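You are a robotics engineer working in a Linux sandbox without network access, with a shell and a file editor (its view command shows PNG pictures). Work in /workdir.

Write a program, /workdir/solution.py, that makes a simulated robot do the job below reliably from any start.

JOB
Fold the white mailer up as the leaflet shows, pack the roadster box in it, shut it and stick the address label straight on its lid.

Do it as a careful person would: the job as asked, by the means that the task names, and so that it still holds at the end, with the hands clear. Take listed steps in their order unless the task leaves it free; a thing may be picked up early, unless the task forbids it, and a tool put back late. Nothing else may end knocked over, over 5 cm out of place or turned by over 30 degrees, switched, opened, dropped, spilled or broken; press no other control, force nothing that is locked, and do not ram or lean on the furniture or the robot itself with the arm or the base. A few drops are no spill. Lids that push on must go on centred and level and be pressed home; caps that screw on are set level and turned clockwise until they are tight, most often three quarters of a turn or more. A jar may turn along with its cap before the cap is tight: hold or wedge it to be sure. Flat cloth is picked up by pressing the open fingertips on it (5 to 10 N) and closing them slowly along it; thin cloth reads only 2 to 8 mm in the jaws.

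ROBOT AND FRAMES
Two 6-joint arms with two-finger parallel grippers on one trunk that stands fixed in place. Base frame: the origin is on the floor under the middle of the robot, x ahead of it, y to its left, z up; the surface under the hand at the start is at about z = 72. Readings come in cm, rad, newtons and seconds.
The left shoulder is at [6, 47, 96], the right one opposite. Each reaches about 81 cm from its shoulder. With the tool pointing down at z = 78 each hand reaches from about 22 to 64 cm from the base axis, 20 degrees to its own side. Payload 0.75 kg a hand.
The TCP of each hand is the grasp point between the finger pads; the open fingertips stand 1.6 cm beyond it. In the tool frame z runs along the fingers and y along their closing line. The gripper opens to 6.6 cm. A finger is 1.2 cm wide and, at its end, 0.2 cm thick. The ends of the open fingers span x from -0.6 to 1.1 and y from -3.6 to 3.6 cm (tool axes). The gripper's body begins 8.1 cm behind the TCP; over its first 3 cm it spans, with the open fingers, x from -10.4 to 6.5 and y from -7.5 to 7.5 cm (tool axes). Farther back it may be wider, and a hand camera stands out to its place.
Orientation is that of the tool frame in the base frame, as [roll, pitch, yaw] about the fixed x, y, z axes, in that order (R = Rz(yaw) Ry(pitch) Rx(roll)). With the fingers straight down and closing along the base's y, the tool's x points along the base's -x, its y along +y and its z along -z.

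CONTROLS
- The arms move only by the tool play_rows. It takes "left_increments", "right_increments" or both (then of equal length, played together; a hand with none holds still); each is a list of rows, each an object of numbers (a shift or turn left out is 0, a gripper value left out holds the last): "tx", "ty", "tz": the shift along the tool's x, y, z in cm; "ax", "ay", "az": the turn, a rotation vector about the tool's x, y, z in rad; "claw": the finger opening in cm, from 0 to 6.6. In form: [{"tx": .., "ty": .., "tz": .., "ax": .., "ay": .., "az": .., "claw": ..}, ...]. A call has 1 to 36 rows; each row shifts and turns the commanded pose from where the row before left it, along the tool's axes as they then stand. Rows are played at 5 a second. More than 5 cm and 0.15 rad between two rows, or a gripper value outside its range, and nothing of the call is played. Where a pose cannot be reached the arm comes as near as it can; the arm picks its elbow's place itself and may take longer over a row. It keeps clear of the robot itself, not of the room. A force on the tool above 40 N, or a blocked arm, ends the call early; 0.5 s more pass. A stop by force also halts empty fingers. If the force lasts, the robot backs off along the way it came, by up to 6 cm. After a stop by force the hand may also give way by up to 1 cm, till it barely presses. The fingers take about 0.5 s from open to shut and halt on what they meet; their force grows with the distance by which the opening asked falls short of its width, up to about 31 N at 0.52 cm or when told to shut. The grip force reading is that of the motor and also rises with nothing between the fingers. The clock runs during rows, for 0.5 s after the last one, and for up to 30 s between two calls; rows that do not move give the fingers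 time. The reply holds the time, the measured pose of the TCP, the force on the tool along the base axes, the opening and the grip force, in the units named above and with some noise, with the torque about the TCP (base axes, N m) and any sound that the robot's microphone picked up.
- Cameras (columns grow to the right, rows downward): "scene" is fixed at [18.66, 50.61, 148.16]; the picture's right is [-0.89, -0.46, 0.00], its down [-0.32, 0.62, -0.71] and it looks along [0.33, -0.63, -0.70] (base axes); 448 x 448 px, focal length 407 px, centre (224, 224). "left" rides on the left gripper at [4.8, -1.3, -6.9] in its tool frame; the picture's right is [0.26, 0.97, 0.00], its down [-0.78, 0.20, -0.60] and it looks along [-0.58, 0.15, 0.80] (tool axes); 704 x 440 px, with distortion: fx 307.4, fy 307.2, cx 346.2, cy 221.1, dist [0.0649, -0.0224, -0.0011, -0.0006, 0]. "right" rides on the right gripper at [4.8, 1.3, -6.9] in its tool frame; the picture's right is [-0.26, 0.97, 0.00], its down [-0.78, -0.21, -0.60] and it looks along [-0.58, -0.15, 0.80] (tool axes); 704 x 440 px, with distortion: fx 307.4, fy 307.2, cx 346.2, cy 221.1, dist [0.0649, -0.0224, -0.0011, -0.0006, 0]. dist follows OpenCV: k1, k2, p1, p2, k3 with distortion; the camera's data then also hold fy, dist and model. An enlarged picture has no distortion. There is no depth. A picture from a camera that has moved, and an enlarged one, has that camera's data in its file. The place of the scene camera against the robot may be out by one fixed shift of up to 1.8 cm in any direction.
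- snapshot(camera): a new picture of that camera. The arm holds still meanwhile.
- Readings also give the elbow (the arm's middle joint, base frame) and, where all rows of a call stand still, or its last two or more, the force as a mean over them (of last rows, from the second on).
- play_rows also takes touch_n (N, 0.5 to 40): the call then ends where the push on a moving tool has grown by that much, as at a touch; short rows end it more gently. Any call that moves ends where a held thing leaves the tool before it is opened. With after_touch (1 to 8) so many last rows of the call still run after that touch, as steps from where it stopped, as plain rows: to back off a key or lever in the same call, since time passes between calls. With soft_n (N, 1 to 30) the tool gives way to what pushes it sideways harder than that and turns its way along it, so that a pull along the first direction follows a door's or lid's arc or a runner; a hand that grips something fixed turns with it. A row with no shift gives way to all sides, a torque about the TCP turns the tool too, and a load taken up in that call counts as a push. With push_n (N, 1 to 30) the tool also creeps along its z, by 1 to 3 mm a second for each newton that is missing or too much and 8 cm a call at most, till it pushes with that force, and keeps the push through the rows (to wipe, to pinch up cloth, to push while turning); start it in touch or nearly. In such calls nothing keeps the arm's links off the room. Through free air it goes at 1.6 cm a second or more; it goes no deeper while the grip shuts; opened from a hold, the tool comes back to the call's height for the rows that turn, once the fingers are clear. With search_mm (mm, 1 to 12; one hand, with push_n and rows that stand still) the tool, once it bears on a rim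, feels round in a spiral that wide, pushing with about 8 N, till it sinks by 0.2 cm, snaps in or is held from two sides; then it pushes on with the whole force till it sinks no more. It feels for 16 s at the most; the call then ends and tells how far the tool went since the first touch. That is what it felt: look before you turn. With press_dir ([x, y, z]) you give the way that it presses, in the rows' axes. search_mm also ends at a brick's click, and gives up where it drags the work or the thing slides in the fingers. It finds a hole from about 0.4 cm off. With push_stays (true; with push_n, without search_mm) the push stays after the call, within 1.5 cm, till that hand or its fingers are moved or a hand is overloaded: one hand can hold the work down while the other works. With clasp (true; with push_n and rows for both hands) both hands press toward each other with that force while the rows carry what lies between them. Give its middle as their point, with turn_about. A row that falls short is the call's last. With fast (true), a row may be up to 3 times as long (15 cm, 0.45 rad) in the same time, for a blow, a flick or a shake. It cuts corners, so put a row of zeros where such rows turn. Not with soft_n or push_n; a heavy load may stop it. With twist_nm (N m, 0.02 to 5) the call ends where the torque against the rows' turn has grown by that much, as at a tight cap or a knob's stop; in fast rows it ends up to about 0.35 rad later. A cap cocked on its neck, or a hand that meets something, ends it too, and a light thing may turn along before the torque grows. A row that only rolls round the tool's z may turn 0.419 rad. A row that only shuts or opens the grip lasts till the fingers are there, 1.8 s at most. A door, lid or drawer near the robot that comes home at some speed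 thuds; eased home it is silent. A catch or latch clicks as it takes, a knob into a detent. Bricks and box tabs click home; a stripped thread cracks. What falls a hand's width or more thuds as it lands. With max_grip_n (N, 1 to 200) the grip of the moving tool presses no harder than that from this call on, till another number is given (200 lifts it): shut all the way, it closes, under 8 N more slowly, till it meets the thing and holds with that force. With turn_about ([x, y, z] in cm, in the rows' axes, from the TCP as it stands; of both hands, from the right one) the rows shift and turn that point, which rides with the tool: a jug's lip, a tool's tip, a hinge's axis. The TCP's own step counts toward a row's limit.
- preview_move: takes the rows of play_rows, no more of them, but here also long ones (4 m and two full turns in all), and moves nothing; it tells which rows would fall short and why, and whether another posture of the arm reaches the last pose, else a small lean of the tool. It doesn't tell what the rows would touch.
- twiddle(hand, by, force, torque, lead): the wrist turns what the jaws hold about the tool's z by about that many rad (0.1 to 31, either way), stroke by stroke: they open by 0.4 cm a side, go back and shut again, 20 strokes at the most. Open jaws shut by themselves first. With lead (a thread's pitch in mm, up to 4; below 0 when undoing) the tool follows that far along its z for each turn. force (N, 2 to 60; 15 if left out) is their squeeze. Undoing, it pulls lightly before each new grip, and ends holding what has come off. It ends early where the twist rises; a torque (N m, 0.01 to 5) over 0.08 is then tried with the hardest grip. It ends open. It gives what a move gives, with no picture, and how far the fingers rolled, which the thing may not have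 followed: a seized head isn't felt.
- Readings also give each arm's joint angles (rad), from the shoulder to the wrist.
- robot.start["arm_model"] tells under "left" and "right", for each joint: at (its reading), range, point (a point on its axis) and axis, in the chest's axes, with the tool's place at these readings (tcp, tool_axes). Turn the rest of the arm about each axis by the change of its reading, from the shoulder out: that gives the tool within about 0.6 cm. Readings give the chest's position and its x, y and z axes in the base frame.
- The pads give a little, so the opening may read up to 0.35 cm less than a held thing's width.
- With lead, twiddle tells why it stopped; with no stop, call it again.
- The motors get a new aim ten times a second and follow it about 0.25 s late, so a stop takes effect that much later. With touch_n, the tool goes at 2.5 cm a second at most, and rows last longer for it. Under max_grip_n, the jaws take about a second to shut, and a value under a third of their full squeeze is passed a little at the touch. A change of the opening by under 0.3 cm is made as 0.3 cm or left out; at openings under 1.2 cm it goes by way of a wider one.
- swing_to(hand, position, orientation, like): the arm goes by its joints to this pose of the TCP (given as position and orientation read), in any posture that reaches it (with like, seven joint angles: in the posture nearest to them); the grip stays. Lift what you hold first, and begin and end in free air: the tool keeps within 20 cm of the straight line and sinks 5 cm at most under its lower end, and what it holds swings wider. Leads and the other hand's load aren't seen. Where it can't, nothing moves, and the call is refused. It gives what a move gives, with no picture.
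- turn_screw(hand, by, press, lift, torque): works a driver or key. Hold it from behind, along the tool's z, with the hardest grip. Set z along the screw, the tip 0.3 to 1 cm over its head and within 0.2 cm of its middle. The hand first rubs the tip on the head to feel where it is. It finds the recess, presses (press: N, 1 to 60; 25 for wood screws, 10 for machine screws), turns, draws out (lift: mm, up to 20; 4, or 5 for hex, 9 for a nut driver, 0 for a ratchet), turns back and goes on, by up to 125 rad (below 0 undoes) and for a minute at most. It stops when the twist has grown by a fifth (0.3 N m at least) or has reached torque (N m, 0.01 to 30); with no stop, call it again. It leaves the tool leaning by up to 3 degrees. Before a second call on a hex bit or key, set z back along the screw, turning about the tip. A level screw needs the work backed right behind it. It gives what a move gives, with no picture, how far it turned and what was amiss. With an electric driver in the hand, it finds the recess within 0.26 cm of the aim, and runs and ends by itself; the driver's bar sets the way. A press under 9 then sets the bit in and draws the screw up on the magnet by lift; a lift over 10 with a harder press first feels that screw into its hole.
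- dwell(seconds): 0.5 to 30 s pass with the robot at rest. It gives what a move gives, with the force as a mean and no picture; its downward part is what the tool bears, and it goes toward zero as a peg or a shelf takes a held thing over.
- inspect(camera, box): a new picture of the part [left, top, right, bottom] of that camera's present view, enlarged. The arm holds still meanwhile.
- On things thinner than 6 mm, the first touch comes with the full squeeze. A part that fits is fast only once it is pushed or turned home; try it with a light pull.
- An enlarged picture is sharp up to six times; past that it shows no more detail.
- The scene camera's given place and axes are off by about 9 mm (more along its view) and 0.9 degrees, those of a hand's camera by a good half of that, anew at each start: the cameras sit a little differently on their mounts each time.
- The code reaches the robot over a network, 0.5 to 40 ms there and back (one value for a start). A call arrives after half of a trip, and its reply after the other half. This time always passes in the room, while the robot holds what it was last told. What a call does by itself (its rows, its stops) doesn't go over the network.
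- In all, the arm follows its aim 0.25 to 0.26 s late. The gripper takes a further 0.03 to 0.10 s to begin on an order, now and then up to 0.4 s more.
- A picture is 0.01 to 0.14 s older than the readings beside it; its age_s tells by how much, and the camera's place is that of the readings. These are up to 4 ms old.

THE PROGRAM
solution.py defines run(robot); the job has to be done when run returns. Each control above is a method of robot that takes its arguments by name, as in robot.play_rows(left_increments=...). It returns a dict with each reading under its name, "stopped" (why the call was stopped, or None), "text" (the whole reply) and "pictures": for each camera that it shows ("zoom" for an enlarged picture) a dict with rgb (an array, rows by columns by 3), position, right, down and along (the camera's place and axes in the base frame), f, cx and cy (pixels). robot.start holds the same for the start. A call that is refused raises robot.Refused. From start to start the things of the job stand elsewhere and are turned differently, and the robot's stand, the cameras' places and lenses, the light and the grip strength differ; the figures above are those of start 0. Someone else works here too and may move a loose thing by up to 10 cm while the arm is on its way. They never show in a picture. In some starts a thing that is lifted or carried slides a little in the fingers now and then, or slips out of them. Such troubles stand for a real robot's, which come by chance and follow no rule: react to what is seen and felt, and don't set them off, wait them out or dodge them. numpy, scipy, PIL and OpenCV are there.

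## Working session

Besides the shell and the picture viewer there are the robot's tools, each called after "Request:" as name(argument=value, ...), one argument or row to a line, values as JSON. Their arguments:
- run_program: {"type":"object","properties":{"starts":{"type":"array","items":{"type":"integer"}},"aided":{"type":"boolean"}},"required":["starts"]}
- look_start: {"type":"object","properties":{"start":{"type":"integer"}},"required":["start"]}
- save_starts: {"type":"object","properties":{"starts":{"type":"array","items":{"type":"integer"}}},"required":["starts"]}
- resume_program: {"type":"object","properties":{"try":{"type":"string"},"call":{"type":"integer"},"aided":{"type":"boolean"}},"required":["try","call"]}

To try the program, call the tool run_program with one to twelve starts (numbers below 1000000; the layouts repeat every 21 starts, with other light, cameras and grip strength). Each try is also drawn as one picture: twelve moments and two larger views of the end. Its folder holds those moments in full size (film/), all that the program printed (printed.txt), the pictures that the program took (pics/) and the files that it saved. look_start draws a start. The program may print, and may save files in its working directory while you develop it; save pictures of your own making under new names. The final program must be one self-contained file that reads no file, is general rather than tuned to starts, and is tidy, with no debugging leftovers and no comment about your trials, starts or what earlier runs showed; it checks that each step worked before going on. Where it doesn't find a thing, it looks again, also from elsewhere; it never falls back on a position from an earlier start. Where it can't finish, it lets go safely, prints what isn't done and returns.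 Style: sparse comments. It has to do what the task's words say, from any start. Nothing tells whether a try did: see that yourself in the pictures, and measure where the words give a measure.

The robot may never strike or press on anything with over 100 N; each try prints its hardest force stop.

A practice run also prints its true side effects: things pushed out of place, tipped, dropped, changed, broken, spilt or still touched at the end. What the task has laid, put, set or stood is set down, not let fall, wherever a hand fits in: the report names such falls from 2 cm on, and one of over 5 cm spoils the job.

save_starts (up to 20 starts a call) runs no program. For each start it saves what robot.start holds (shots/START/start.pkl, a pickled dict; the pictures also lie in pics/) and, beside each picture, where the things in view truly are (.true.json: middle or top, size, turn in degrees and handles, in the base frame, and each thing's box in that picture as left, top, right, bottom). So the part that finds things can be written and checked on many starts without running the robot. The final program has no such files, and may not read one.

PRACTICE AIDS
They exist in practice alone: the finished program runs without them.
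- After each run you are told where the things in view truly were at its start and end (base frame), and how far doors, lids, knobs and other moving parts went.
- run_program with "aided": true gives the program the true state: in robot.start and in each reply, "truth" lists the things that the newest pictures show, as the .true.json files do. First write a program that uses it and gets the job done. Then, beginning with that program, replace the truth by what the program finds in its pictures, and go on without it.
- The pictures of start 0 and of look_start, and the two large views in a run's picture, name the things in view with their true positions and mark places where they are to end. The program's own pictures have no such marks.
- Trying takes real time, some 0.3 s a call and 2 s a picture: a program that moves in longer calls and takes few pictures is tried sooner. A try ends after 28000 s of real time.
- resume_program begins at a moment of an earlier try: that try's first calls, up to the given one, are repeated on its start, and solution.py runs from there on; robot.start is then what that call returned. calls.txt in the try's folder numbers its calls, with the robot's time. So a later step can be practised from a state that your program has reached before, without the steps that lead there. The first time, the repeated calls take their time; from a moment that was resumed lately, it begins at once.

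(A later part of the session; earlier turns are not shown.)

```bash
cd /workdir; ls runs | tail -15; cat runs/165_start68/log.txt | cut -c1-220 | tail -120
```

```text
162_start82
163_start43
164_start43
165_start64
165_start66
165_start68
165_start71
165_start73
165_start75
165_start77
165_start79
165_start81
165_start83
165_start85
165_start87
== survey @0 sim 0 real 0 cpu 1
  calibrate [0.8 0.6 0.7 0.6 0.2 0.5] off [0.21 0.18] yaw 0.1 0.3s
== clear_box @16 sim 27 real 28 cpu 5
  box 18 true 57.1 15.3 z1.7 -73 -0.3 +0.8 +1
  box 21 true 57.1 15.3 z1.7 -73 -0.4 +0.2 +1
  [24] take_box: x=32.6 y=-2.2 yaw=-83
  carried [ 0.36 -0.17  0.05] w 4.32 
  box 32 true 57.2 20.1 z1.7 -91 -0.1 +0.2 +0
== lay_out @33 sim 46 real 45 cpu 7
  [49] drag: x=34.9 y=-1.7 yaw=-90
  calibrate [1.4 1.  1.2 0.9 1.2 1.1 1.  1.5 2.1 1.3 1.4 1.  2.  0.8 1.6 2.7 1.  1.7 1.8 2.5] off [0.3  0.16] yaw -0.1 0.8s
== front_wall @99 sim 133 real 124 cpu 13
  fit 103 r2.4 0.57 x=35.0+0.00 y=-1.7+0.00 yaw=-90-0.2 | F=-1
  [123] pry_ear -1: y=-2.0 LFE=24
  [131] pinch left: LFE=43
  ! 134 stopped (left hand): the force on the tool passed its limit at 40 N (the readings are from after the stop)
  [139] lever_wall -1: x=35.2 y=-2.3 yaw=-92 F=81 LFE=3 LT=1 RFE=-9
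  fit 148 r2.4 0.56 x=35.1+0.02 y=-2.4+0.04 yaw=-92+0.1 RFE=-9-9 | F=81
== back_wall @148 sim 205 real 196 cpu 16
  fit 152 r2.4 0.56 x=35.1+0.04 y=-2.4+0.01 yaw=-92+0.1 RFE=-9-9 | F=80 B=-0 lid=0
  [172] pry_ear 1: x=35.0 y=-2.6 LBE=26
  [180] pinch left: LBE=43
  [187] lever_wall 1: B=26 LBE=12
  [195] pinch left: B=55 lid=6 LW=1
  [206] overfold 30 30: x=33.4 yaw=-90 B=74 lid=-14 LBE=5 LW=-0
  fit 215 r2.4 0.49 x=33.4+0.06 y=-2.7+0.11 yaw=-90+0.4 RFE=-9-9 | F=80 B=75 lid=-14
== left_side @218 sim 331 real 317 cpu 21
  fit 226 r2.4 0.50 x=33.4+0.06 y=-2.7+0.17 yaw=-90+0.5 LT=1+4 RFE=-9-9 | B=75 lid=-14 LO=-1 LT=5 LI=2
  [237] pinch right: x=33.6 RW=3
  [241] hold_back right: x=35.4 y=3.8 yaw=-93 B=90
  fit 249 r2.4 0.48 x=35.4-0.03 y=3.7+0.14 yaw=-93+0.2 RFE=-9-9 | F=80 lid=-14 LFE=3 LBE=4 LO=2 LT=-1 LI=2
  [258] fold_ear left back: LBE=84
  [266] fold_ear left front: y=3.6 F=76 LFE=79
  fit 275 r2.4 0.48 x=35.3+0.03 y=3.6+0.13 yaw=-93+0.4 RFE=-9-8 | F=76 lid=-15 LFE=81 LBE=85 LO=3 LT=-0 LI=-0
  [284] sweep left: y=3.2 LBE=85 LO=45 LT=31 LI=2 RO=1 RT=1
  ! 307 stopped in row 3 (left hand): the held thing left the tool
  ! 313 stopped in row 2 (left hand): the held thing left the tool
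  ! 319 stopped in row 4 (left hand): the held thing left the tool
  ! 334 stopped in row 3 (left hand): the held thing left the tool
  ! 338 stopped in row 4 (left hand): the held thing left the tool
  ! 343 stopped in row 2 (left hand): the held thing left the tool
  ! 349 stopped in row 3 (left hand): the held thing left the tool
TROUBLE 357 lock < roll < side < left_side Trouble('the left wall did not click home')
     l tip [ 8.21 -0.44  8.12] err [-0.24  0.16  0.12] w 3.48
     r tip [8.12 5.51 2.55] err [ 0.42  0.23 -0.29] w 0.18
  [358] trouble: x=35.6 y=2.7 F=82 B=91 LBE=87 LO=52 LT=42 LI=69 RW=2
  fit 383 r2.4 0.45 x=35.6-0.01 y=2.7+0.06 yaw=-95+0.9 LT=42+3 LI=69-5 RFE=-9-8 | B=76 lid=-14 LO=52 LT=46 LI=64
  [393] pinch right: yaw=-95 B=76 lid=-12 LBE=84 RW=4
  [397] hold_back right: y=3.6 yaw=-93 B=90 LBE=86
  fit 405 r2.4 0.43 x=35.7-0.02 y=3.6+0.10 yaw=-93+0.2 LBE=86-81 LT=42+5 LI=69-6 RFE=-9-8 | F=81 lid=-13 LFE=81 LBE=5 LO=52 LT=48 LI=64
  ! 427 stopped in row 2 (left hand): the held thing left the tool
  ! 431 stopped in row 6 (left hand): the held thing left the tool
  ! 436 stopped in row 3 (left hand): the held thing left the tool
  ! 442 stopped in row 2 (left hand): the held thing left the tool
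  ! 446 stopped in row 9 (left hand): the force on the tool passed its limit at 41 N (the readings are from after the stop)
TROUBLE 446 lock < roll < side < left_side Trouble('stopped in row 9 (left hand): the force on the tool passed its limit at 41 N (the readings are from after the stop); the commanded pose is no
     l tip [ 7.47 -0.45  2.39] err [-0.74  0.15  0.19] w 0.82
     r tip [8.08 6.36 3.03] err [ 0.66  0.84 -0.07] w 0.2
  [447] trouble: x=37.0 y=2.6 yaw=-94 B=92 LFE=90 LBE=90 LO=90 LT=66 LI=114
  fit 472 r2.4 0.34 x=36.7-0.06 y=2.4+0.16 yaw=-96+0.0 F=81+5 LBE=84-79 LT=42+6 LI=69-8 RFE=-9-8 | B=75 lid=-13 LO=53 LT=48 LI=61
  [482] pinch right: x=36.8 y=2.4 yaw=-96 B=75 LFE=79 LBE=84 LO=52 LT=42 LI=69
  [486] hold_back right: x=35.7 y=3.7 yaw=-94 B=89 LBE=86 RW=2
  fit 494 r2.4 0.43 x=35.7-0.03 y=3.6+0.10 yaw=-94+0.9 LFE=79+5 LBE=86-77 LT=42+5 LI=69-6 RFE=-9-7 | F=81 lid=-15 LFE=84 LBE=9 LO=52 LT=47 LI=63
  ! 514 stopped in row 3 (left hand): the held thing left the tool
  ! 523 stopped in row 4 (left hand): the held thing left the tool
  ! 540 stopped in row 3 (left hand): the held thing left the tool
  ! 546 stopped in row 3 (left hand): the held thing left the tool
  ! 552 stopped in row 4 (left hand): the held thing left the tool
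TROUBLE 560 lock < roll < side < left_side Trouble('the left wall did not click home')
     l tip [ 8.2  -0.43  8.16] err [-0.25  0.17  0.16] w 3.47
     r tip [7.91 5.68 2.76] err [ 0.35  0.03 -0.21] w 0.18
  [561] trouble: x=36.2 y=2.8 B=90 LBE=87
  fit 586 r2.4 0.33 x=36.0-0.02 y=2.7+0.16 yaw=-95+0.3 F=81+8 LFE=79+5 LBE=84-75 LT=42+6 LI=69-8 RFE=-8-7 | B=75 lid=-14 LO=52 LT=48 LI=61
  [596] pinch right: yaw=-95 B=75 LBE=84
  [600] hold_back right: x=35.7 y=3.7 yaw=-94 B=90 LBE=86
  fit 608 r2.4 0.43 x=35.7-0.08 y=3.6+0.11 yaw=-94+0.4 LFE=79+5 LBE=86-85 LT=42+5 LI=69-6 RFE=-8-7 | F=81 lid=-14 LFE=84 LBE=2 LO=52 LT=47 LI=63
  ! 636 stopped in row 4 (left hand): the held thing left the tool
  ! 654 stopped in row 3 (left hand): the held thing left the tool
  ! 661 stopped in row 9 (left hand): the held thing left the tool
TROUBLE 668 lock < roll < side < left_side Trouble('the left wall did not click home')
     l tip [ 8.25 -0.48  8.2 ] err [-0.2   0.12  0.2 ] w 3.48
     r tip [7.71 5.58 2.84] err [ 0.22  0.07 -0.2 ] w 0.18
  [669] trouble: x=36.0 y=2.9 B=91 LBE=87
  fit 694 r2.4 0.34 x=35.9-0.05 y=2.8+0.12 yaw=-96+0.9 F=81+8 LFE=79+5 LBE=84-82 LT=42+6 LI=69-6 RFE=-8-6 | B=76 lid=-14 LO=52 LT=48 LI=64
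  [704] pinch right: yaw=-96 B=75 LBE=84 RW=4
  [708] hold_back right: x=35.6 y=3.6 yaw=-94 B=90 LBE=86
  fit 716 r2.4 0.43 x=35.6-0.06 y=3.5+0.09 yaw=-94+0.8 LFE=79+5 LBE=86-84 LI=69-4 RFE=-8-6 | F=81 lid=-14 LFE=84 LBE=2 LO=53 LT=41 LI=66
  ! 736 stopped in row 3 (left hand): the held thing left the tool
  ! 741 stopped in row 3 (left hand): the held thing left the tool
  ! 747 stopped in row 2 (left hand): the held thing left the tool
  ! 753 stopped in row 4 (left hand): the held thing left the tool
  ! 756 stopped in row 1 (left hand): the held thing left the tool
  ! 759 stopped in row 7 (left hand): the held thing left the tool
  ! 766 stopped in row 9 (left hand): the held thing left the tool
  ! 777 stopped in row 4 (left hand): the held thing left the tool
  ! 783 stopped in row 3 (left hand): the held thing left the tool
TROUBLE 794 lock < roll < side < left_side Trouble('the left wall did not click home')
     l tip [ 8.2  -0.57  8.17] err [-0.25  0.03  0.17] w 3.54
     r tip [7.82 5.79 2.8 ] err [ 0.39  0.25 -0.11] w 0.2
  [795] trouble: x=36.2 y=2.7 B=91 LBE=87 RW=2
  fit 820 r2.4 0.36 x=35.8-0.02 y=2.6+0.12 yaw=-96+1.0 F=81+4 LFE=79+5 LBE=84-82 RFE=-8-5 | B=75 lid=-13 LO=53 LT=40 LI=68
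  [830] pinch right: x=35.9 yaw=-96 B=74 LBE=84 RW=4
  [834] hold_back right: x=35.7 y=3.5 yaw=-94 B=90 LBE=86
  fit 842 r2.4 0.44 x=35.7-0.02 y=3.5+0.09 yaw=-94+0.9 LFE=79+5 LBE=86-85 LI=69-3 RFE=-8-4 | F=81 lid=-13 LFE=84 LBE=1 LO=53 LT=41 LI=66
  ! 861 stopped in row 5 (left hand): the held thing left the tool
  ! 867 stopped in row 3 (left hand): the held thing left the tool
  ! 873 stopped in row 2 (left hand): the held thing left the tool
  ! 879 stopped in row 2 (left hand): the held thing left the tool
  ! 894 stopped in row 3 (left hand): the held thing left the tool
  ! 901 stopped in row 1 (left hand): the held thing left the tool
TROUBLE 911 lock < roll < side < left_side Trouble('the left wall did not click home')
     l tip [ 8.31 -0.61  8.28] err [-0.14 -0.01  0.28] w 3.48
     r tip [7.79 5.98 2.89] err [ 0.45  0.31 -0.18] w 0.18
  [912] trouble: x=36.6 y=2.7 yaw=-95 B=91 LBE=87 LI=70 RW=2
STOPPED  SystemError('gave up')
     l tip [ 33.83 -11.52  22.87] err [-0.05 -0.02 -0.13] w 4.99
     r tip [42.05 -7.45 23.  ] err [0.04 0.   0.  ] w 3.98
  [929] stop: x=36.3 y=2.5 yaw=-96 B=75 lid=-13 LBE=84 RW=1
```

```bash
cd /workdir/src; wc -l *.py; cat e_job.py
```

```text
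   148 a_kin.py
   159 b_rig.py
   104 build.py
    52 c_card.py
   281 d_see.py
    63 dry.py
    40 dry1.py
   509 e_job.py
     6 ed.py
    39 off.py
     7 pv.py
    15 t1.py
    13 t_box.py
    20 t_lab.py
    19 t_post.py
     3 t_scan.py
    11 vb.py
    18 vb1.py
    10 vb2.py
    10 x1.py
    11 x2.py
     1 x3.py
    17 x4.py
     7 x5.py
    11 x6.py
    12 x7.py
   161 z_dev.py
  1747 total

"#The job"
BENCH = dict(x=35, y=-1.5, yaw=-90)
TRAY = dict(x=36.6, y=0, yaw=-90)
DESK = dict(x=40.5, y=-1, yaw=-90)
SHELF = dict(x=57, y=20, yaw=90)
RAISED, TOP, ASIDE = 21, 4.85, 2.1
WALL_GRIP = np.array([8.49, 0, 2.2]), tool(slant(35, -90), -V)
SWEPT, SPRUNG, LOCKED = (46, 32, 2), (50, 53, 65), (89.5, 85, 94)
SQUEEZES = (1, .94, .89, .84, .78, .7, .97, .91, .86, .8)
def low(R):
    """How far the lowest corner of a fingertip lies under its middle."""
    return .6 * abs(R[2, 0])
def between(path): return [(p0 + (p1 - p0) * k, R0 @ rot(rotvec(R0.T @ R1) * k)) for (p0, R0, *_), (p1, R1, *_) in zip(path, path[1:]) for k in np.linspace(0, 1, 8)]
def apart(a, b): return np.hypot(a["x"] - b["x"], a["y"] - b["y"]) + abs(wrap(a["yaw"] - b["yaw"], 180)) / 10
def holding(box, grip, height=0): return np.array([box["x"], box["y"], TABLE + 1.7 + height]), rz(box["yaw"]) @ grip
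def taken_along(pose, then, now):
    """Where a thing is after the hand that holds it has moved."""
    turn = np.degrees(rotvec(now[1] @ then[1].T)[2]); x, y, _ = now[0] + rz(turn) @ ([pose["x"], pose["y"], 0] - then[0])
    return dict(x=x, y=y, yaw=pose["yaw"] + turn)
def side_wall(outer, top, inner, hand="right"): return {hand + " outer": outer, hand + " top": top, hand + " inner": inner}
def curled(outer, rest):
    top = min(.7 * rest, 60 + rest / 6)
    return side_wall(outer, top, rest - top)
class Hands:
    """What is known of the mailer, and the looks and holds that the steps share."""
    def __init__(s, robot):
        s.rig = Rig(robot); s.arm = s.rig.arm; s.state = FLAT | BENCH; s.layouts = []
        s.box = None; s.clicked = set(); s.label_grip = None; s.tries = 0
    def frame(s, hand, pose=()): return Frame(s.state | dict(pose), hand)
    def move(s, hand, path, speed=5, **options): s.rig.move({hand: path}, speed, **options)
    def both(s, hand, pairs, speed=5, **options): s.rig.move(dict(zip((hand, OTHER[hand]), zip(*pairs))), speed, **options)
    def fits(s, hand, target, sights, unsure, others):
        views = []
        for more in (sights, [(40, 25), (-50, 30)]):
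            views += [s.rig.watch(hand, s.frame(hand)(np.array(target))[0], s.state["yaw"] + 90 + SIDE[hand] * (toward - 90), by, 27) for toward, by in more]
            for reach in (2.4, 12): yield *fit_mailer(s.state, views, unsure, others, reach), views
    def look(s, hand, target, sights, unsure, others=()):
        """Measures the mailer anew; where it isn't as expected, searches wider and looks from elsewhere too."""
        state, share = None, .18
        for fit in s.fits(hand, target, sights, unsure, others):
            if fit[1] > share: state, share, views = fit
            if share > .25: break
        if not state: raise Trouble("the mailer is not seen as it should be")
        s.state = state; s.rig.height = RAISED * (MAILER.edges(state)[0][:, 2].max() > TABLE + 7)
        return views
    def withdraw(s):
        """Lets go of whatever the hands hold and takes them clear; a hand that holds the mailer down goes last."""
        s.rig.height = RAISED; hands = sorted(SIDE if s.label_grip is None else ["left"], key=lambda hand: -s.arm[hand].push[2])
        if s.arm[hands[-1]].push[2] < -10:
            with suppress(Trouble): s.rig.bear(hands[-1], 12)
        for hand in hands:
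            arm = s.arm[hand]
            with suppress(Trouble): s.rig.sync(hand)
            with suppress(Trouble): s.rig.jaws(hand, np.clip(arm.width + 1.5, 4, OPEN), 2, max_grip_n=200)
            for back, up in ((10, 2), (7, 2), (3, 4), (0, 6)):
                with suppress(Trouble):
                    s.rig.sync(hand)
                    if arm.goal[0][2] < TABLE + RAISED: s.rig.leave(hand, back, up)
                    break
            with suppress(Trouble): s.rig.home(hand)
    def pinch(s, hand, at, force=200):
        """Shuts the fingers gently on card."""
        s.arm[hand].claw = 0; at = (*at[:2], 0)
        s.move(hand, [at], 2, wait=3, max_grip_n=9); s.move(hand, [at], wait=2, max_grip_n=force)
        if not .08 < s.arm[hand].width < 1.3: raise Trouble("the fingers missed the card")
    def reach_down(s, hand, u, v, R, opening, top=CARD):
        m = s.frame(hand); p = np.array([u, v, top + low(R)]); s.rig.goto(hand, [m(p + 7 * UP, R, opening), m(p + UP, R)])
        return p
    def hold_base(s, hand, v, by, opening):
        R = lean(by, 0); m = s.frame(hand); p = s.reach_down(hand, 0, v, R, opening)
        s.move(hand, [m(p, R), m(p, R, None, -10 * UP)], 4)
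    def lift_off(s, hand):
        p, R = s.arm[hand].pose(); s.move(hand, [(p + 3 * UP, R), (p + 11 * UP, R)], 15)
    def drag(s, u, top, leans, *poses):
        """Slides the mailer with a fingertip of each hand pressed on it."""
        p = np.array([u, 0, top]); route = [s.state]; paths = {}
        for pose in poses:
            last = route[-1]; count = int(max(abs(pose.get("yaw", last["yaw"]) - last["yaw"]) / 10, apart(last, last | pose) / 5)) + 1
            route += [last | {k: last[k] + (pose[k] - last[k]) * (n + 1) / count for k in pose} for n in range(count)]
        for hand, arm in s.arm.items():
            options = [[(s.frame(hand, pose)(p)[0], tool(slant(by, -toward * SIDE[hand]), -U)) for pose in route] for by, toward in grid(leans, (110, 70, 30))]
            way = min(options, key=lambda way: arm.posture(way)[0] + 8 * way[0][1][2, 2]); at, R = way[0]
            s.rig.goto(hand, [(at + 7 * UP, R, 0), (at + UP, R)], then=way); s.move(hand, [(at, R, None, -6 * UP)]); s.rig.bear(hand, 7)
        for hand, arm in s.arm.items():
            p[2] = arm.pose()[0][2] - TABLE; places = [s.frame(hand, pose)(p)[0] for pose in route]
            paths[hand] = [(b, None, None, 3.5 * (b - a) / max(.5, norm(b - a)) - 8 * UP) for a, b in zip(places, places[1:])] + [(places[-1],), (places[-1] + 9 * UP,)]
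        s.rig.move(paths, 7); s.state = route[-1]
class Survey(Hands):
    """Finds the blank, calibrates the arms on it and clears a place to work."""
    def sight(s, hand, toward, by, far, roll):
        """Looks at the flat blank, which tells where the camera truly is."""
        view = s.rig.watch(hand, s.frame(hand)(4 * V)[0], -SIDE[hand] * toward, by, far, roll); place = view.eye, view.axes
        sighting = sight_blank(view, s.state) if len(s.layouts) > 1 else None
        if not sighting:
            view.eye, view.axes = place; rough = find_blank(view); sighting = rough and sight_blank(view, rough)
        if sighting:
            R = place[1] @ sighting[3].T; x, y, _ = place[0] - R @ sighting[2]
            s.state.update(x=x, y=y, yaw=np.degrees(np.arctan2(R[1, 0], R[0, 0]))); s.layouts[-1][1].append(sighting)
        return bool(sighting)
    def gauge(s, sights, enough):
        """Calibrates both arms on the blank where it now lies."""
        s.layouts.append((s.state, [])); s.rig.height = 0
        for hand in SIDE:
            count = 0
            for where in sights:
                if count < enough: count += s.sight(hand, *where)
            s.rig.home(hand)
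            if count < 2: raise Trouble("the blank is not seen")
        calibrate(list(s.arm.values()), s.layouts); s.state = dict(s.state)
    def survey(s):
        s.rig.home(*SIDE); s.gauge([(110, 15, 36, None), (165, 22, 32, 1.5), (60, 25, 32, -1.5), (90, 30, 40, None), (130, 30, 30, 0)], 3)
        return True
    def see_box(s, near):
        """Looks for the box where it was last seen, then over the table."""
        places = [(near["x"], near["y"], 32)] if near else []
        for x, y, far in places + [(50, 19, 32), (45, 25, 40), (45, 5, 40), (35, 35, 35), (42, -10, 40)]:
            box = find_box(s.rig.watch("left", np.array([x, y, TABLE]), 120, 12, far))
            if box: return box
        raise Trouble("the roadster box is not seen")
    def grip_for(s, box, route):
        """The best tool axes, in the box's own, for carrying it through these poses; None if there are none."""
        options = []
        for turn, pitch in grid([0, 180], [0, -15, 15, -30, 30]):
            grip = rz(turn) @ ry(pitch) @ DOWN; path = [holding(box, grip, 9), holding(box, grip)] + [holding(pose, grip, z) for pose, z in route]
            options.append((s.arm["left"].posture(path)[0] + abs(pitch) / 20, grip, path))
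        cost, grip, path = min(options, key=lambda option: option[0])
        return (grip, path) if cost < 10 else None
    def draw_box(s, box):
        """Hooks the fingertips over the box's far side and draws it toward the left shoulder."""
        p = np.array([box["x"], box["y"], TABLE + 2.4]); way = unit((shoulder("left") - p) * [1, 1, 0])
        p -= way * (3 + 1 / np.abs(way @ rz(box["yaw"]) / [5, 2.2, 1]).max())
        R = min((tool(sin(by) * way + cos(by) * UP, way) for by in (38, 45, 52)), key=lambda R: s.arm["left"].posture([(p, R)])[0] + 30 * R[2, 2])
        s.rig.goto("left", [(p + 4 * way + 8 * UP, R, 0), (p + 2.5 * UP, R), (p, R)], 8)
        s.move("left", [(p + 8 * way,), (p + 7 * way + 6 * UP,)], 4)
    def take_box(s, goal, route):
        """Picks the box up after a last look from just above it; gives the grip and the goal, turned the short way."""
        for _ in range(5):
            box = s.box; goal = goal | dict(yaw=box["yaw"] + wrap(goal["yaw"] - box["yaw"], 180)); plan = s.grip_for(box, [(goal, z) for z in route])
            if plan:
                grip, path = plan; s.rig.goto("left", [(*path[0], OPEN)], then=path); s.box = find_box(s.rig.picture("left"))
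                if s.box and apart(s.box, box) < 2: break
            else: s.draw_box(box); s.box = None
            s.box = s.box or s.see_box(box)
        else: raise Trouble("the roadster box cannot be taken where it lies")
        box = s.box = s.box | dict(yaw=box["yaw"] + wrap(s.box["yaw"] - box["yaw"], 180))
        s.move("left", [holding(box, grip, 4), holding(box, grip)], 8, free=True); s.move("left", [(*holding(box, grip), 0)], 3, wait=3, max_grip_n=200)
        if not 3.8 < s.arm["left"].width < 4.7: raise Trouble("the roadster box is not held")
        return grip, goal
    def carry(s, path, speed):
        """Carries the box; if the way is blocked, sets it down where it is."""
        try: s.move("left", path, speed, carry=True)
        except Trouble:
            s.rig.sync("left"); s.box = s.box | dict(zip("xy", s.arm["left"].goal[0]))
            if s.arm["left"].width > 3: s.rig.touch("left", -UP, s.arm["left"].goal[0][2] - TABLE - 1.2)
            raise
    def clear_box(s):
        s.box = s.see_box(s.box)
        if s.box["y"] > SHELF["y"] + 10 or apart(s.box, SHELF) < 3 + s.tries: s.rig.home("left"); return True
        grip, goal = s.take_box(SHELF, [1.2, 0])
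        s.carry([holding(s.box, grip, 1.2), holding(goal, grip, 1.2), holding(goal, grip, .1), (*holding(goal, grip), None, -3 * UP)], 8)
        s.box = goal; s.rig.let_go("left", 7, 2, OPEN)
    def on_bench(s, slack=0): return apart(s.state, BENCH) < 1.8 + slack and abs(s.state["yaw"] - BENCH["yaw"]) < 4 + 2 * slack and s.state["x"] > BENCH["x"] - .8 - slack
    def to_bench(s):
        """The blank turns less than the fingertips do, so they go farther round."""
        halfway = dict(x=np.clip(s.state["x"], 31, BENCH["x"]), y=(s.state["y"] + BENCH["y"]) / 2)
        s.drag(11.2, CARD, (0, 10, 20, 30), halfway, BENCH | dict(yaw=BENCH["yaw"] + .3 * wrap(BENCH["yaw"] - s.state["yaw"], 360)))
        s.state.update(BENCH); s.rig.home(*SIDE)
    def lay_out(s):
        try: s.to_bench()
        except Trouble: s.withdraw()
        s.gauge([(90, 20, 24, 0), (150, 35, 24, 2), (30, 35, 24, -2), (100, 50, 24, 1), (60, 50, 24, -1), (180, 15, 26, -2.5), (130, 55, 26, -1)], 7)
        return s.on_bench(.2 * s.tries)
class Walls(Survey):
    """Raises the front and back walls. The left hand works and the right one holds."""
    def pry_ear(s, end):
        """Presses a fingertip against the ear's cut edge and lifts the ear by friction."""
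        m = s.frame("left"); arm = s.arm["left"]; R = tool(slant(8, 0), -V); p = tip_at([13.67, 6.9 * end, .9], R, 5.5, U)
        s.rig.goto("left", [m(p + 4 * UP, R, 5.5), m(p, R)])
        if not s.rig.touch("left", -UP, 2): raise Trouble("the table was not felt")
        p = m.local(arm.goal[0]); s.rig.bear("right", 23)
        s.move("left", [m(p, None, None, -4 * UP)]); s.rig.jaws("left", 4.3, 2); s.move("left", [m(p, None, None, -6 * U - 5 * UP)], 3)
        s.move("left", [m(p + 4.67 * (slant(90 - a, 0) - U), None, None, -6 * U) for a in (13, 26, 40, 50)])
        p = m.local(arm.goal[0]); arm.claw = OPEN
        s.move("left", [m(p + 1.5 * U + UP), m(p + 3.5 * U + 3 * UP)], max_grip_n=200)
    def lever_wall(s, end, angles, seconds):
        """Slides a finger under the raised ear, takes the ear lightly and turns the wall by it."""
        if not angles[0][0]: s.pry_ear(end)
        m = s.frame("left"); R = tool([1, end * angles[0][1], 1], -V)
        def under(u, v, z, opening=OPEN): return m(tip_at([u, end * v, z], R, opening, -UP), R, opening)
        def at(a, behind, force=0):
            along = slant(90 - a, 90 * end); back = np.array([1, end * behind, 1]); ear = unit(back - along * (back @ along))
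            push = force * (8 * slant(a, -90 * end) - np.interp(a, [70, 110], [0, 9]) * UP); hinge = [8.5, end * np.interp(a, [45, 120], [5.26, 4.8]), .14]
            return m(hinge + (3 - .3 * end) * along + 1.2 * ear, tool(back, -end * along), 0, push), (*held, None, m.R @ (-push * V - 19 * UP))
        held = s.arm["right"].goal; first = at(*angles[0])[0]; over = [at(a, behind, 1) for a, behind in angles[1:]]; top, behind = angles[-1]
        if angles[0][0]: s.rig.goto("left", [(first[0] - 7 * first[1][:, 2], first[1], 4), first[:2]], 8, then=[own for own, _ in over])
        else:
            s.rig.goto("left", [under(16, 7.4, 4), under(14.3, 7.4, .7)], 8, then=[own for own, _ in over])
            s.move("left", [under(12.6, 7.4, .5), under(11, 7.8, .7), under(9.8, 8, .9, 4), (*first[:2], 1.2)], 4)
        s.pinch("left", first, 16)
        s.both("left", over); s.rig.dwell(seconds)
        s.both("left", [at(a, behind) for a in np.linspace(top, .62 * top - 5, 4)[1:]], 6); s.rig.let_go("left", 7, 3, 2.5)
    def front_wall(s):
        s.look("left", (2, 0, 1), [(-30, 35), (25, 25)], ["front"]); now = s.state["front"]
        if now > 80 - 3 * s.tries: return True
        s.rig.home("left")
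        if not s.on_bench(1): return s.to_bench()
        s.hold_base("right", 2.7, 35, 3.8); s.lever_wall(-1, [(a, -.15) for a in np.linspace(now * (now > 12), 150, 11)], 8)
        s.state.update({"front": 88, "right front ear": -18}); s.lift_off("right"); s.rig.home("right")
< truncated lines 238-348 >
... s.rig.let_go("right", 9); s.rig.home("right")
    def right_side(s):
        s.rig.home("left"); done = s.see_side("right", "lid"); s.rig.home("right")
        if done: return True
        s.hold_side("left", dict(x=35.5, y=6, yaw=-86)); s.side("right"); s.rig.home("right")
        s.move("left", [s.arm["left"].pose()]); s.slide_tray("left", TRAY); s.rig.let_go("left", 7)
class Lid(Sides):
    """Packs the box and shuts the lid."""
    def strayed(s):
        """Brings the open tray back if it has left its place, and tells whether it had."""
        if apart(s.state, TRAY) < 2.5 + s.tries or s.state["lid"] > 25: return False
        hand = "right" if s.state["y"] < TRAY["y"] - 4 else "left"; s.rig.home(OTHER[hand])
        s.hold_side(hand, TRAY); s.rig.let_go(hand, 7); s.rig.home(hand)
        return True
    def set_in(s):
        """Carries the box round the wing and into the tray, with the hand tipped away from the lid."""
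        m = s.frame("left"); grip, goal = s.take_box(s.state, [7.5, 0]); R = holding(goal, grip)[1]; Z = rz(s.state["yaw"])
        def at(u, v, z, tipped=0): return m([u, v, 1.7 + z])[0], Z @ rx(tipped) @ Z.T @ R
        beside = m.local(holding(s.box, grip)[0])[0] > 15 or s.box["x"] > s.state["x"] + 12
        first = [holding(s.box, grip, 1.2), at(20, 6, 1.2), at(17, -3.2, 1.2), at(17, -3.2, 7.5)] if beside else [holding(s.box, grip, 7.5)]
        s.carry(first + [at(0, -3.2, 7.5), at(0, -.6, 7.2, 12), at(0, .3, 4.8, 12)], 8); s.carry([at(0, .3, .8, 12), (*at(0, .3, .6, 12), None, -3 * UP)], 5)
        s.box = goal; s.rig.jaws("left", 5.5, 2); s.move("left", [at(0, .3, 5.3, 12), at(0, -3, 10, 12)], 10)
    def pack(s):
        s.look("left", (0, 3, 3), [(-40, 35), (0, 20)], ["lid", "flap"])
        if s.strayed(): return False
        s.box = s.see_box(s.box); u, v, _ = s.frame("left").local(holding(s.box, DOWN)[0]); turn = s.box["yaw"] - s.state["yaw"]
        if (np.abs([u, v]) + np.abs(rz(turn)[:2, :2]) @ [5, 2.2] < [9, 6]).all(): return True
        s.set_in()
    def on_flap(s, hand, m, folds, opening=0, force=0):
        Q, t = placed(folds)["flap"]; R = tool(Q @ [sin(28), cos(28), 0], -SIDE[hand] * U)
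        return m(Q @ [-1, 22.2, .14] + t, R, opening, -force * placed(folds)["lid"][0] @ V)
    def hold_flap(s, hand, bends):
        """Takes the tuck flap, sets the lid upright and presses the mailer down through it."""
        m = s.frame(hand); upright = s.state | dict(lid=3, flap=0); p = s.on_flap(hand, m, s.state)[0]
        then = [s.on_flap(hand, m, upright | dict(lid=3 - .15 * a, flap=a)) for a in bends]; R = then[0][1]
        s.rig.goto(hand, [(p - 5 * R[:, 2], R, 4), (p, R)], 8, then=then); s.pinch(hand, (p, R))
        s.move(hand, [(p, R, 0, -12 * UP), s.on_flap(hand, m, upright, 0, 14)], 4); s.state = upright
        s.look(OTHER[hand], (2, 5, 8), [(-10, 60), (-50, 45)], ["lid", "flap"])
        since = s.arm[hand].pose(); s.state.update(lid=5, flap=0); s.move(hand, [s.on_flap(hand, s.frame(hand), s.state, 0, 18)], 4)
        s.state["y"] += s.arm[hand].pose()[0][1] - since[0][1]; s.state["lid"] = 3
    def fold_wing(s, hand):
        """Pushes the wing round with one finger and squeezes it against the lid with the other."""
        holder = s.arm[OTHER[hand]]; held, push, since = holder.goal, holder.push, holder.pose()
        def at(e, force=6, opening=5, r=3, out=0):
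            R = lean(55, np.interp(e, [0, 90], [22, 8])); folds = s.state | {"right wing": e}; m = s.frame(hand, taken_along(s.state, since, holder.pose()))
            own = m(against(folds, "right wing", 7.71 + r, 16.2, R, opening, -V) - out * R[:, 2], R, opening, force * placed(folds)["right wing"][0][:, 2])
            return own, (*held, None, push - own[3])
        steps = [(10, 3, 5, 2.7), (35, 6, 5, 2.7), (60,), (80,), (100,), (120, 6, 3.8), (135, 3, 2.7)]
        s.rig.goto(hand, [at(-18, 0, 5, 2.9, 5)[0], at(-18, 0, 5, 2.7)[0]], then=[at(*step)[0] for step in steps])
        for step in steps: s.both(hand, [at(*step)], 6)
        s.both(hand, [at(162, 0, 1.1)], 2, wait=5)
        s.both(hand, [at(125, 0, 4), at(100, 0), at(80, 0), at(76, 0, 5, 3, 6)], 8); s.state[hand + " wing"] = 90
    def see_lid(s, hand, *more, others=()): s.look(hand, (0, 6, 10), [(-10, 60), (-50, 45)], ["lid", "flap", *more], others)
    def left_wing(s):
        s.see_lid("left", "left wing")
        if s.state["left wing"] > 80: return True
        if s.strayed(): return False
        s.rig.home("left"); s.hold_flap("right", [0]); s.fold_wing("left"); s.rig.let_go("right", 6, 0, 3); s.rig.home("right"); s.state["lid"] = 2
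    def right_wing(s):
        """Folds the second wing, and then the tuck flap by which the lid is held."""
        s.see_lid("left", "right wing"); loose = s.state["right wing"] < 80
        if not loose and s.state["flap"] > 35: return True
        if s.strayed(): return False
        s.hold_flap("left", range(0, 101, 20))
        if loose: s.fold_wing("right")
        s.bend_flap()
    def bend_flap(s):
        """The right hand holds the tray down meanwhile, or the crease would tip it."""
        m = s.frame("right"); R = lean(55, 10); p = np.array([7, -2.5, 5.3])
        s.rig.goto("right", [m(p + [3, 0, 3], R, 0), m(p + UP, R)], 8); s.move("right", [m(p, R), m(p, R, 0, -10 * UP)], 4); m = s.frame("left")
        def at(lid, flap, down): return *s.on_flap("left", m, s.state | dict(lid=lid, flap=flap))[:3], -down * UP
        s.move("left", [at(-9, 5, 12), at(-14, 30, 12), at(-17, 45, 12), at(-17, 60, 11), at(-16, 80, 10), at(-15, 100, 10)], 7, wait=3)
        s.move("left", [at(-11, 80, 10), at(-7, 60, 8)], 9); s.rig.let_go("left", 4, 3, 3); s.state.update(lid=-6, flap=51)
        s.move("right", [s.frame("right")(p + [0, 0, 1.5]), s.frame("right")(p + [4, 0, 4])], 8); s.rig.home("right")
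    def dab(s, pose, u, v, R, force=8):
        """The left hand's waypoints for pressing on the shut lid."""
        return [s.frame("left", pose)([-u, v, TOP + low(R) + z], R, 0, -down * UP) for z, down in ((1.5, 0), (.2, 0), (0, force))]
    def tuck(s, stop):
        """Lowers the lid and curls the flap in behind the front wall, while the right hand backs the tray."""
        m = s.frame("left"); arm = s.arm["left"]
        def axes(lid): return placed(s.state | dict(lid=lid))["lid"]
        def at(lid, flap, inward=0, down=0, wider=0, out=0):
            by = np.interp(lid, [-8, 15, 25, 60], [24, 14, 14, 22]); R = tool(slant(by, -90), U); across = rx(by)[:, 1]; Q, t = axes(lid)
            tip = spot(s.state | dict(lid=lid, flap=flap), "flap", -2, 23.4); opening = min(5, (t - tip) @ Q[:, 2] / (Q[:, 2] @ across)) + wider
            push = Q @ [0, -inward, down]; shove = max(0, push[1] + .3 * push[2]) * np.array([-.17, 1, 0])
            return m(tip + across * opening / 2 - out * R[:, 2], R, opening, push + shove * U), (*stop, None, m.R @ -shove)
        lid, flap = s.state["lid"], s.state["flap"]; steps = (0, 62, 2, 0, 1.2), (20, 78, 5, 1, .8), (32, 96, 7, 2, .3), (42, 111, 7.5, 3); inward = 7.5
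        path = [at(lid, flap, 0, 0, 1.5)] + [at(max(min(lid + 10, 52), a), *more) for a, *more in steps]
        s.rig.goto("left", [at(lid, flap - 12, 0, 0, 1.5, 2)[0]], then=[own for own, _ in path + [at(77, 112)]])
        for pair in path: s.both("left", [pair])
        for lid, flap, *more in ((52, 118, 3), (61, 118, 3, -.3), (68, 117, 4, -.6), (74, 113, 5, -.7)):
            short = m.R.T @ (arm.pose()[0] - arm.goal[0]) - m.R.T @ (s.arm["right"].pose()[0] - stop[0]) * V
            inward = np.clip(inward + 2 * short @ axes(lid)[0][:, 1], 4, 12); s.both("left", [at(lid, flap, inward, *more)])
    def press_home(s, stop):
        """Opens the fingers and presses the lid down with the rear one."""
        m = s.frame("left"); arm = s.arm["left"]; hinge = np.array([0, 5.26, 4.95])
        u, v, z = m.local(tip_at(*arm.pose(), arm.width, -m.R[:, 1])) - hinge; now = np.degrees(np.arctan2(-v, z)); far = np.hypot(v, z)
        def at(lid, by, opening, down, least=5.5):
            R = tool(slant(by, -90), U); Q = rx(lid)
            return m(tip_at(Q @ [u, 0, max(far, least)] + hinge, R, opening, V), R, opening, -down * Q[:, 1]), stop
        s.both("left", [at(now, 12, min(OPEN, arm.claw + .6), 5, 0), at(now + 1, 6, OPEN, 6)], 2)
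        s.both("left", [at(84, 6, OPEN, 9), at(90, 6, OPEN, 14), at(90, 6, OPEN, 22)], 3, wait=3)
    def shut(s):
        s.see_lid("left", others=[dict(lid=0, flap=50), dict(lid=50, flap=44), dict(lid=91.4, flap=88)])
        if s.state["lid"] > 88 - s.tries: return True
        if s.strayed(): return False
        if s.state["lid"] > 70:
            dab = s.dab({}, 0, -3.5, lean(35, 0), 18); p, R, *_ = dab[0]
            s.rig.goto("left", [(p + 6 * UP, R, 0)], then=dab); s.move("left", dab, 4, wait=3); s.lift_off("left")
        else:
            m = s.frame("right"); R = lean(55, 30); p = np.array([4.5, 5.65, 2.8])
            s.rig.home("left"); s.rig.goto("right", [m(p + [3, 4, 5], R, 0), m(p + 1.5 * V, R), m(p, R)], 8); stop = s.arm["right"].goal
            s.tuck(stop); s.press_home(stop); s.rig.leave("left", 4, 3); s.rig.leave("right", 6, 4); s.rig.home("right")
        s.state.update(lid=91, flap=88)
class Job(Lid):
    """Labels the mailer."""
    def see_label(s):
        for x, y, far in ((49, -38, 30), (42, -32, 34), (52, -46, 34), (40, -48, 34)):
            label = find_label(s.rig.watch("right", np.array([x, y, TABLE + 7.5]), 180, 15, far))
            if label: break
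        else: raise Trouble("the label is not seen")
        views = [s.rig.watch("right", np.array([label[k] for k in "xyz"]), toward, 25, 21) for toward in (-150, 110)]
        label = refine(LABEL, label, dict(x=2, y=2, z=1, yaw=10), views, (15, 10, 6, 6), [papery(view) for view in views])
        return refine(LABEL, label, dict(x=.2, y=.2, z=.2, yaw=1), views, (2, 1.5))
    def see_shut(s):
        """Looks at the shut mailer; gives the label's pose if it is on the lid."""
        views = s.look("left", (0, 0, 4), [(-50, 40), (0, 15)], []); s.rig.home("left")
        share, label = max((find_print(view, s.state, TABLE + TOP) for view in views), key=lambda fit: fit[0])
        return label if share > .5 else None
    def to_desk(s):
        s.see_shut()
        if apart(s.state, DESK) < 2 + s.tries / 2: return True
        s.drag(6, TOP, (25, 35), DESK); s.rig.home("right")
    def peel(s):
        """Pinches the label's free end and lifts it off, with the hand swivelled where the arm needs room."""
        label = s.see_label(); lid = s.frame("right"); options = []
        def at(R, *step): return Frame(label, "right")(np.array([0, -3, label["z"] - TABLE]) + step, R)[:2]
        for camera, swivel in ((-1, 0), (1, 0), (1, -50), (1, -60), (-1, -25)):
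            R, Q = (tool(slant(by, -90), camera * U) @ ry(swivel) for by in (65, 45)); path = [(*at(R, *4 * UP - 4 * R[:, 2]), 4), (*at(R, *-4 * R[:, 2]), 2.5), at(R, 0, 0, 0)]
            then = between([at(R, 0, 0, 9), lid([ASIDE, -.3, TOP + 12], Q), lid([ASIDE, -2.6, TOP + 1.2], Q), lid([ASIDE, -5.5, TOP + 1.6], Q)])
            options.append((s.arm["right"].posture(path + then)[0] + abs(swivel) / 25, path, then, R, Q))
        _, path, then, R, Q = min(options, key=lambda option: option[0]); s.rig.goto("right", path[:1], then=path + then)
        view = s.rig.picture("right"); white = max(100, whiteness(view, label))
        if LABEL.overlap(label, view, papery(view)) < .62 - .1 * s.tries: raise Trouble("the label is no longer where it was seen")
        s.move("right", path[1:], 5, free=True); s.move("right", [(*path[-1], 0)], 2, wait=3); s.label_grip = Q
        s.move("right", [at(R, *step) for step in ([0, .1, 1], [0, .5, 2.5], [0, 1, 5], [0, 0, 9])], 4)
        if whiteness(s.rig.picture("right"), label) > .85 * white: s.label_grip = None; raise Trouble("the label stayed on its feeder")
    def stick(s):
        """Lays the label down far end first, pins it with the other hand and lets go."""
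        if s.label_grip is None:
            if s.see_shut(): return True
            s.peel()
        s.see_shut(); m = s.frame("right"); R = lean(47, 24); pin = s.dab({}, ASIDE, 2.4, R)
        def at(v, z, opening=0): return m([ASIDE, v, TOP + z], s.label_grip, opening)
        s.rig.goto("left", [s.frame("left")([8 - ASIDE, 2.4, TOP + 7.5], R, 0)], then=pin)
        s.move("right", [at(-.3, 12), at(-.3, 8)], 12); s.move("right", [at(-.3, 6)], 6)
        s.move("right", [at(-.3, 5.4), at(-1.2, 4.2), at(-2, 2.7), at(-2.6, 1.2)], 3); s.move("left", pin)
        s.move("right", [at(-2.6, 1.4, 1.4)], 2, wait=2); away = [at(-4, 1.4, 1.4), at(-5.5, 1.6, 1.4)]; s.label_grip = None
        s.move("right", away, 3); s.rig.leave("right", 3, 6); s.rig.home("right")
        s.move("left", pin[:1] + s.dab({}, ASIDE, 0, R), 6, wait=1); s.rig.leave("left", 8, 4)
    def smooth(s):
        """Presses the label down all over, and checks that it is straight."""
        label = s.see_shut()
        if not label: raise Trouble("the label is not seen on the lid")
        dabs = [s.dab(label, u, v, lean(35, 0)) for u, v in ((0, -3), (-2, -3), (2, -3), (2, 0), (-2, 0), (-2, 3), (2, 3))]
        p, R, *_ = dabs[0][0]; s.rig.goto("left", [(p + 5 * UP, R, 0)], then=sum(dabs, []))
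        for dab in dabs: s.move("left", dab, 6, wait=1); s.move("left", dab[:1], 8)
        s.rig.leave("left", 8, 4); label = s.see_shut()
        return label and abs(label["yaw"] - s.state["yaw"]) < 9
    def attempt(s, step):
        """Repeats a step, which looks first and then acts, till it finds its work done."""
        for s.tries in range(6):
            try:
                if step(s): return True
            except (Trouble, ValueError, IndexError) as trouble: print("Trying again:", trouble); s.withdraw()
        return False
    def give_up(s):
        """Lets go of everything; a label that is still held is first lowered to the table."""
        if s.label_grip is not None:
            with suppress(Trouble): s.rig.sync("right"); s.move("right", [s.frame("right")([19, -3, z], s.label_grip) for z in (16, 1.5)], 8)
        s.label_grip = None; s.withdraw()
STEPS = [("find the blank", Job.survey), ("clear a place", Job.clear_box), ("lay the blank out", Job.lay_out), ("raise the front wall", Job.front_wall), ("raise the back wall", Job.back_wall),
         ("lock the left side", Job.left_side), ("lock the right side", Job.right_side), ("pack the box", Job.pack), ("fold the left wing", Job.left_wing), ("fold the right wing", Job.right_wing),
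         ("shut the lid", Job.shut), ("move the parcel within reach", Job.to_desk), ("stick the label on", Job.stick), ("press the label down straight", Job.smooth)]
def run(robot):
    job = Job(robot)
    for done, (_, step) in enumerate(STEPS):
        if not job.attempt(step):
            job.give_up(); print("Not done:", "; ".join(name for name, _ in STEPS[done:]))
            return
```

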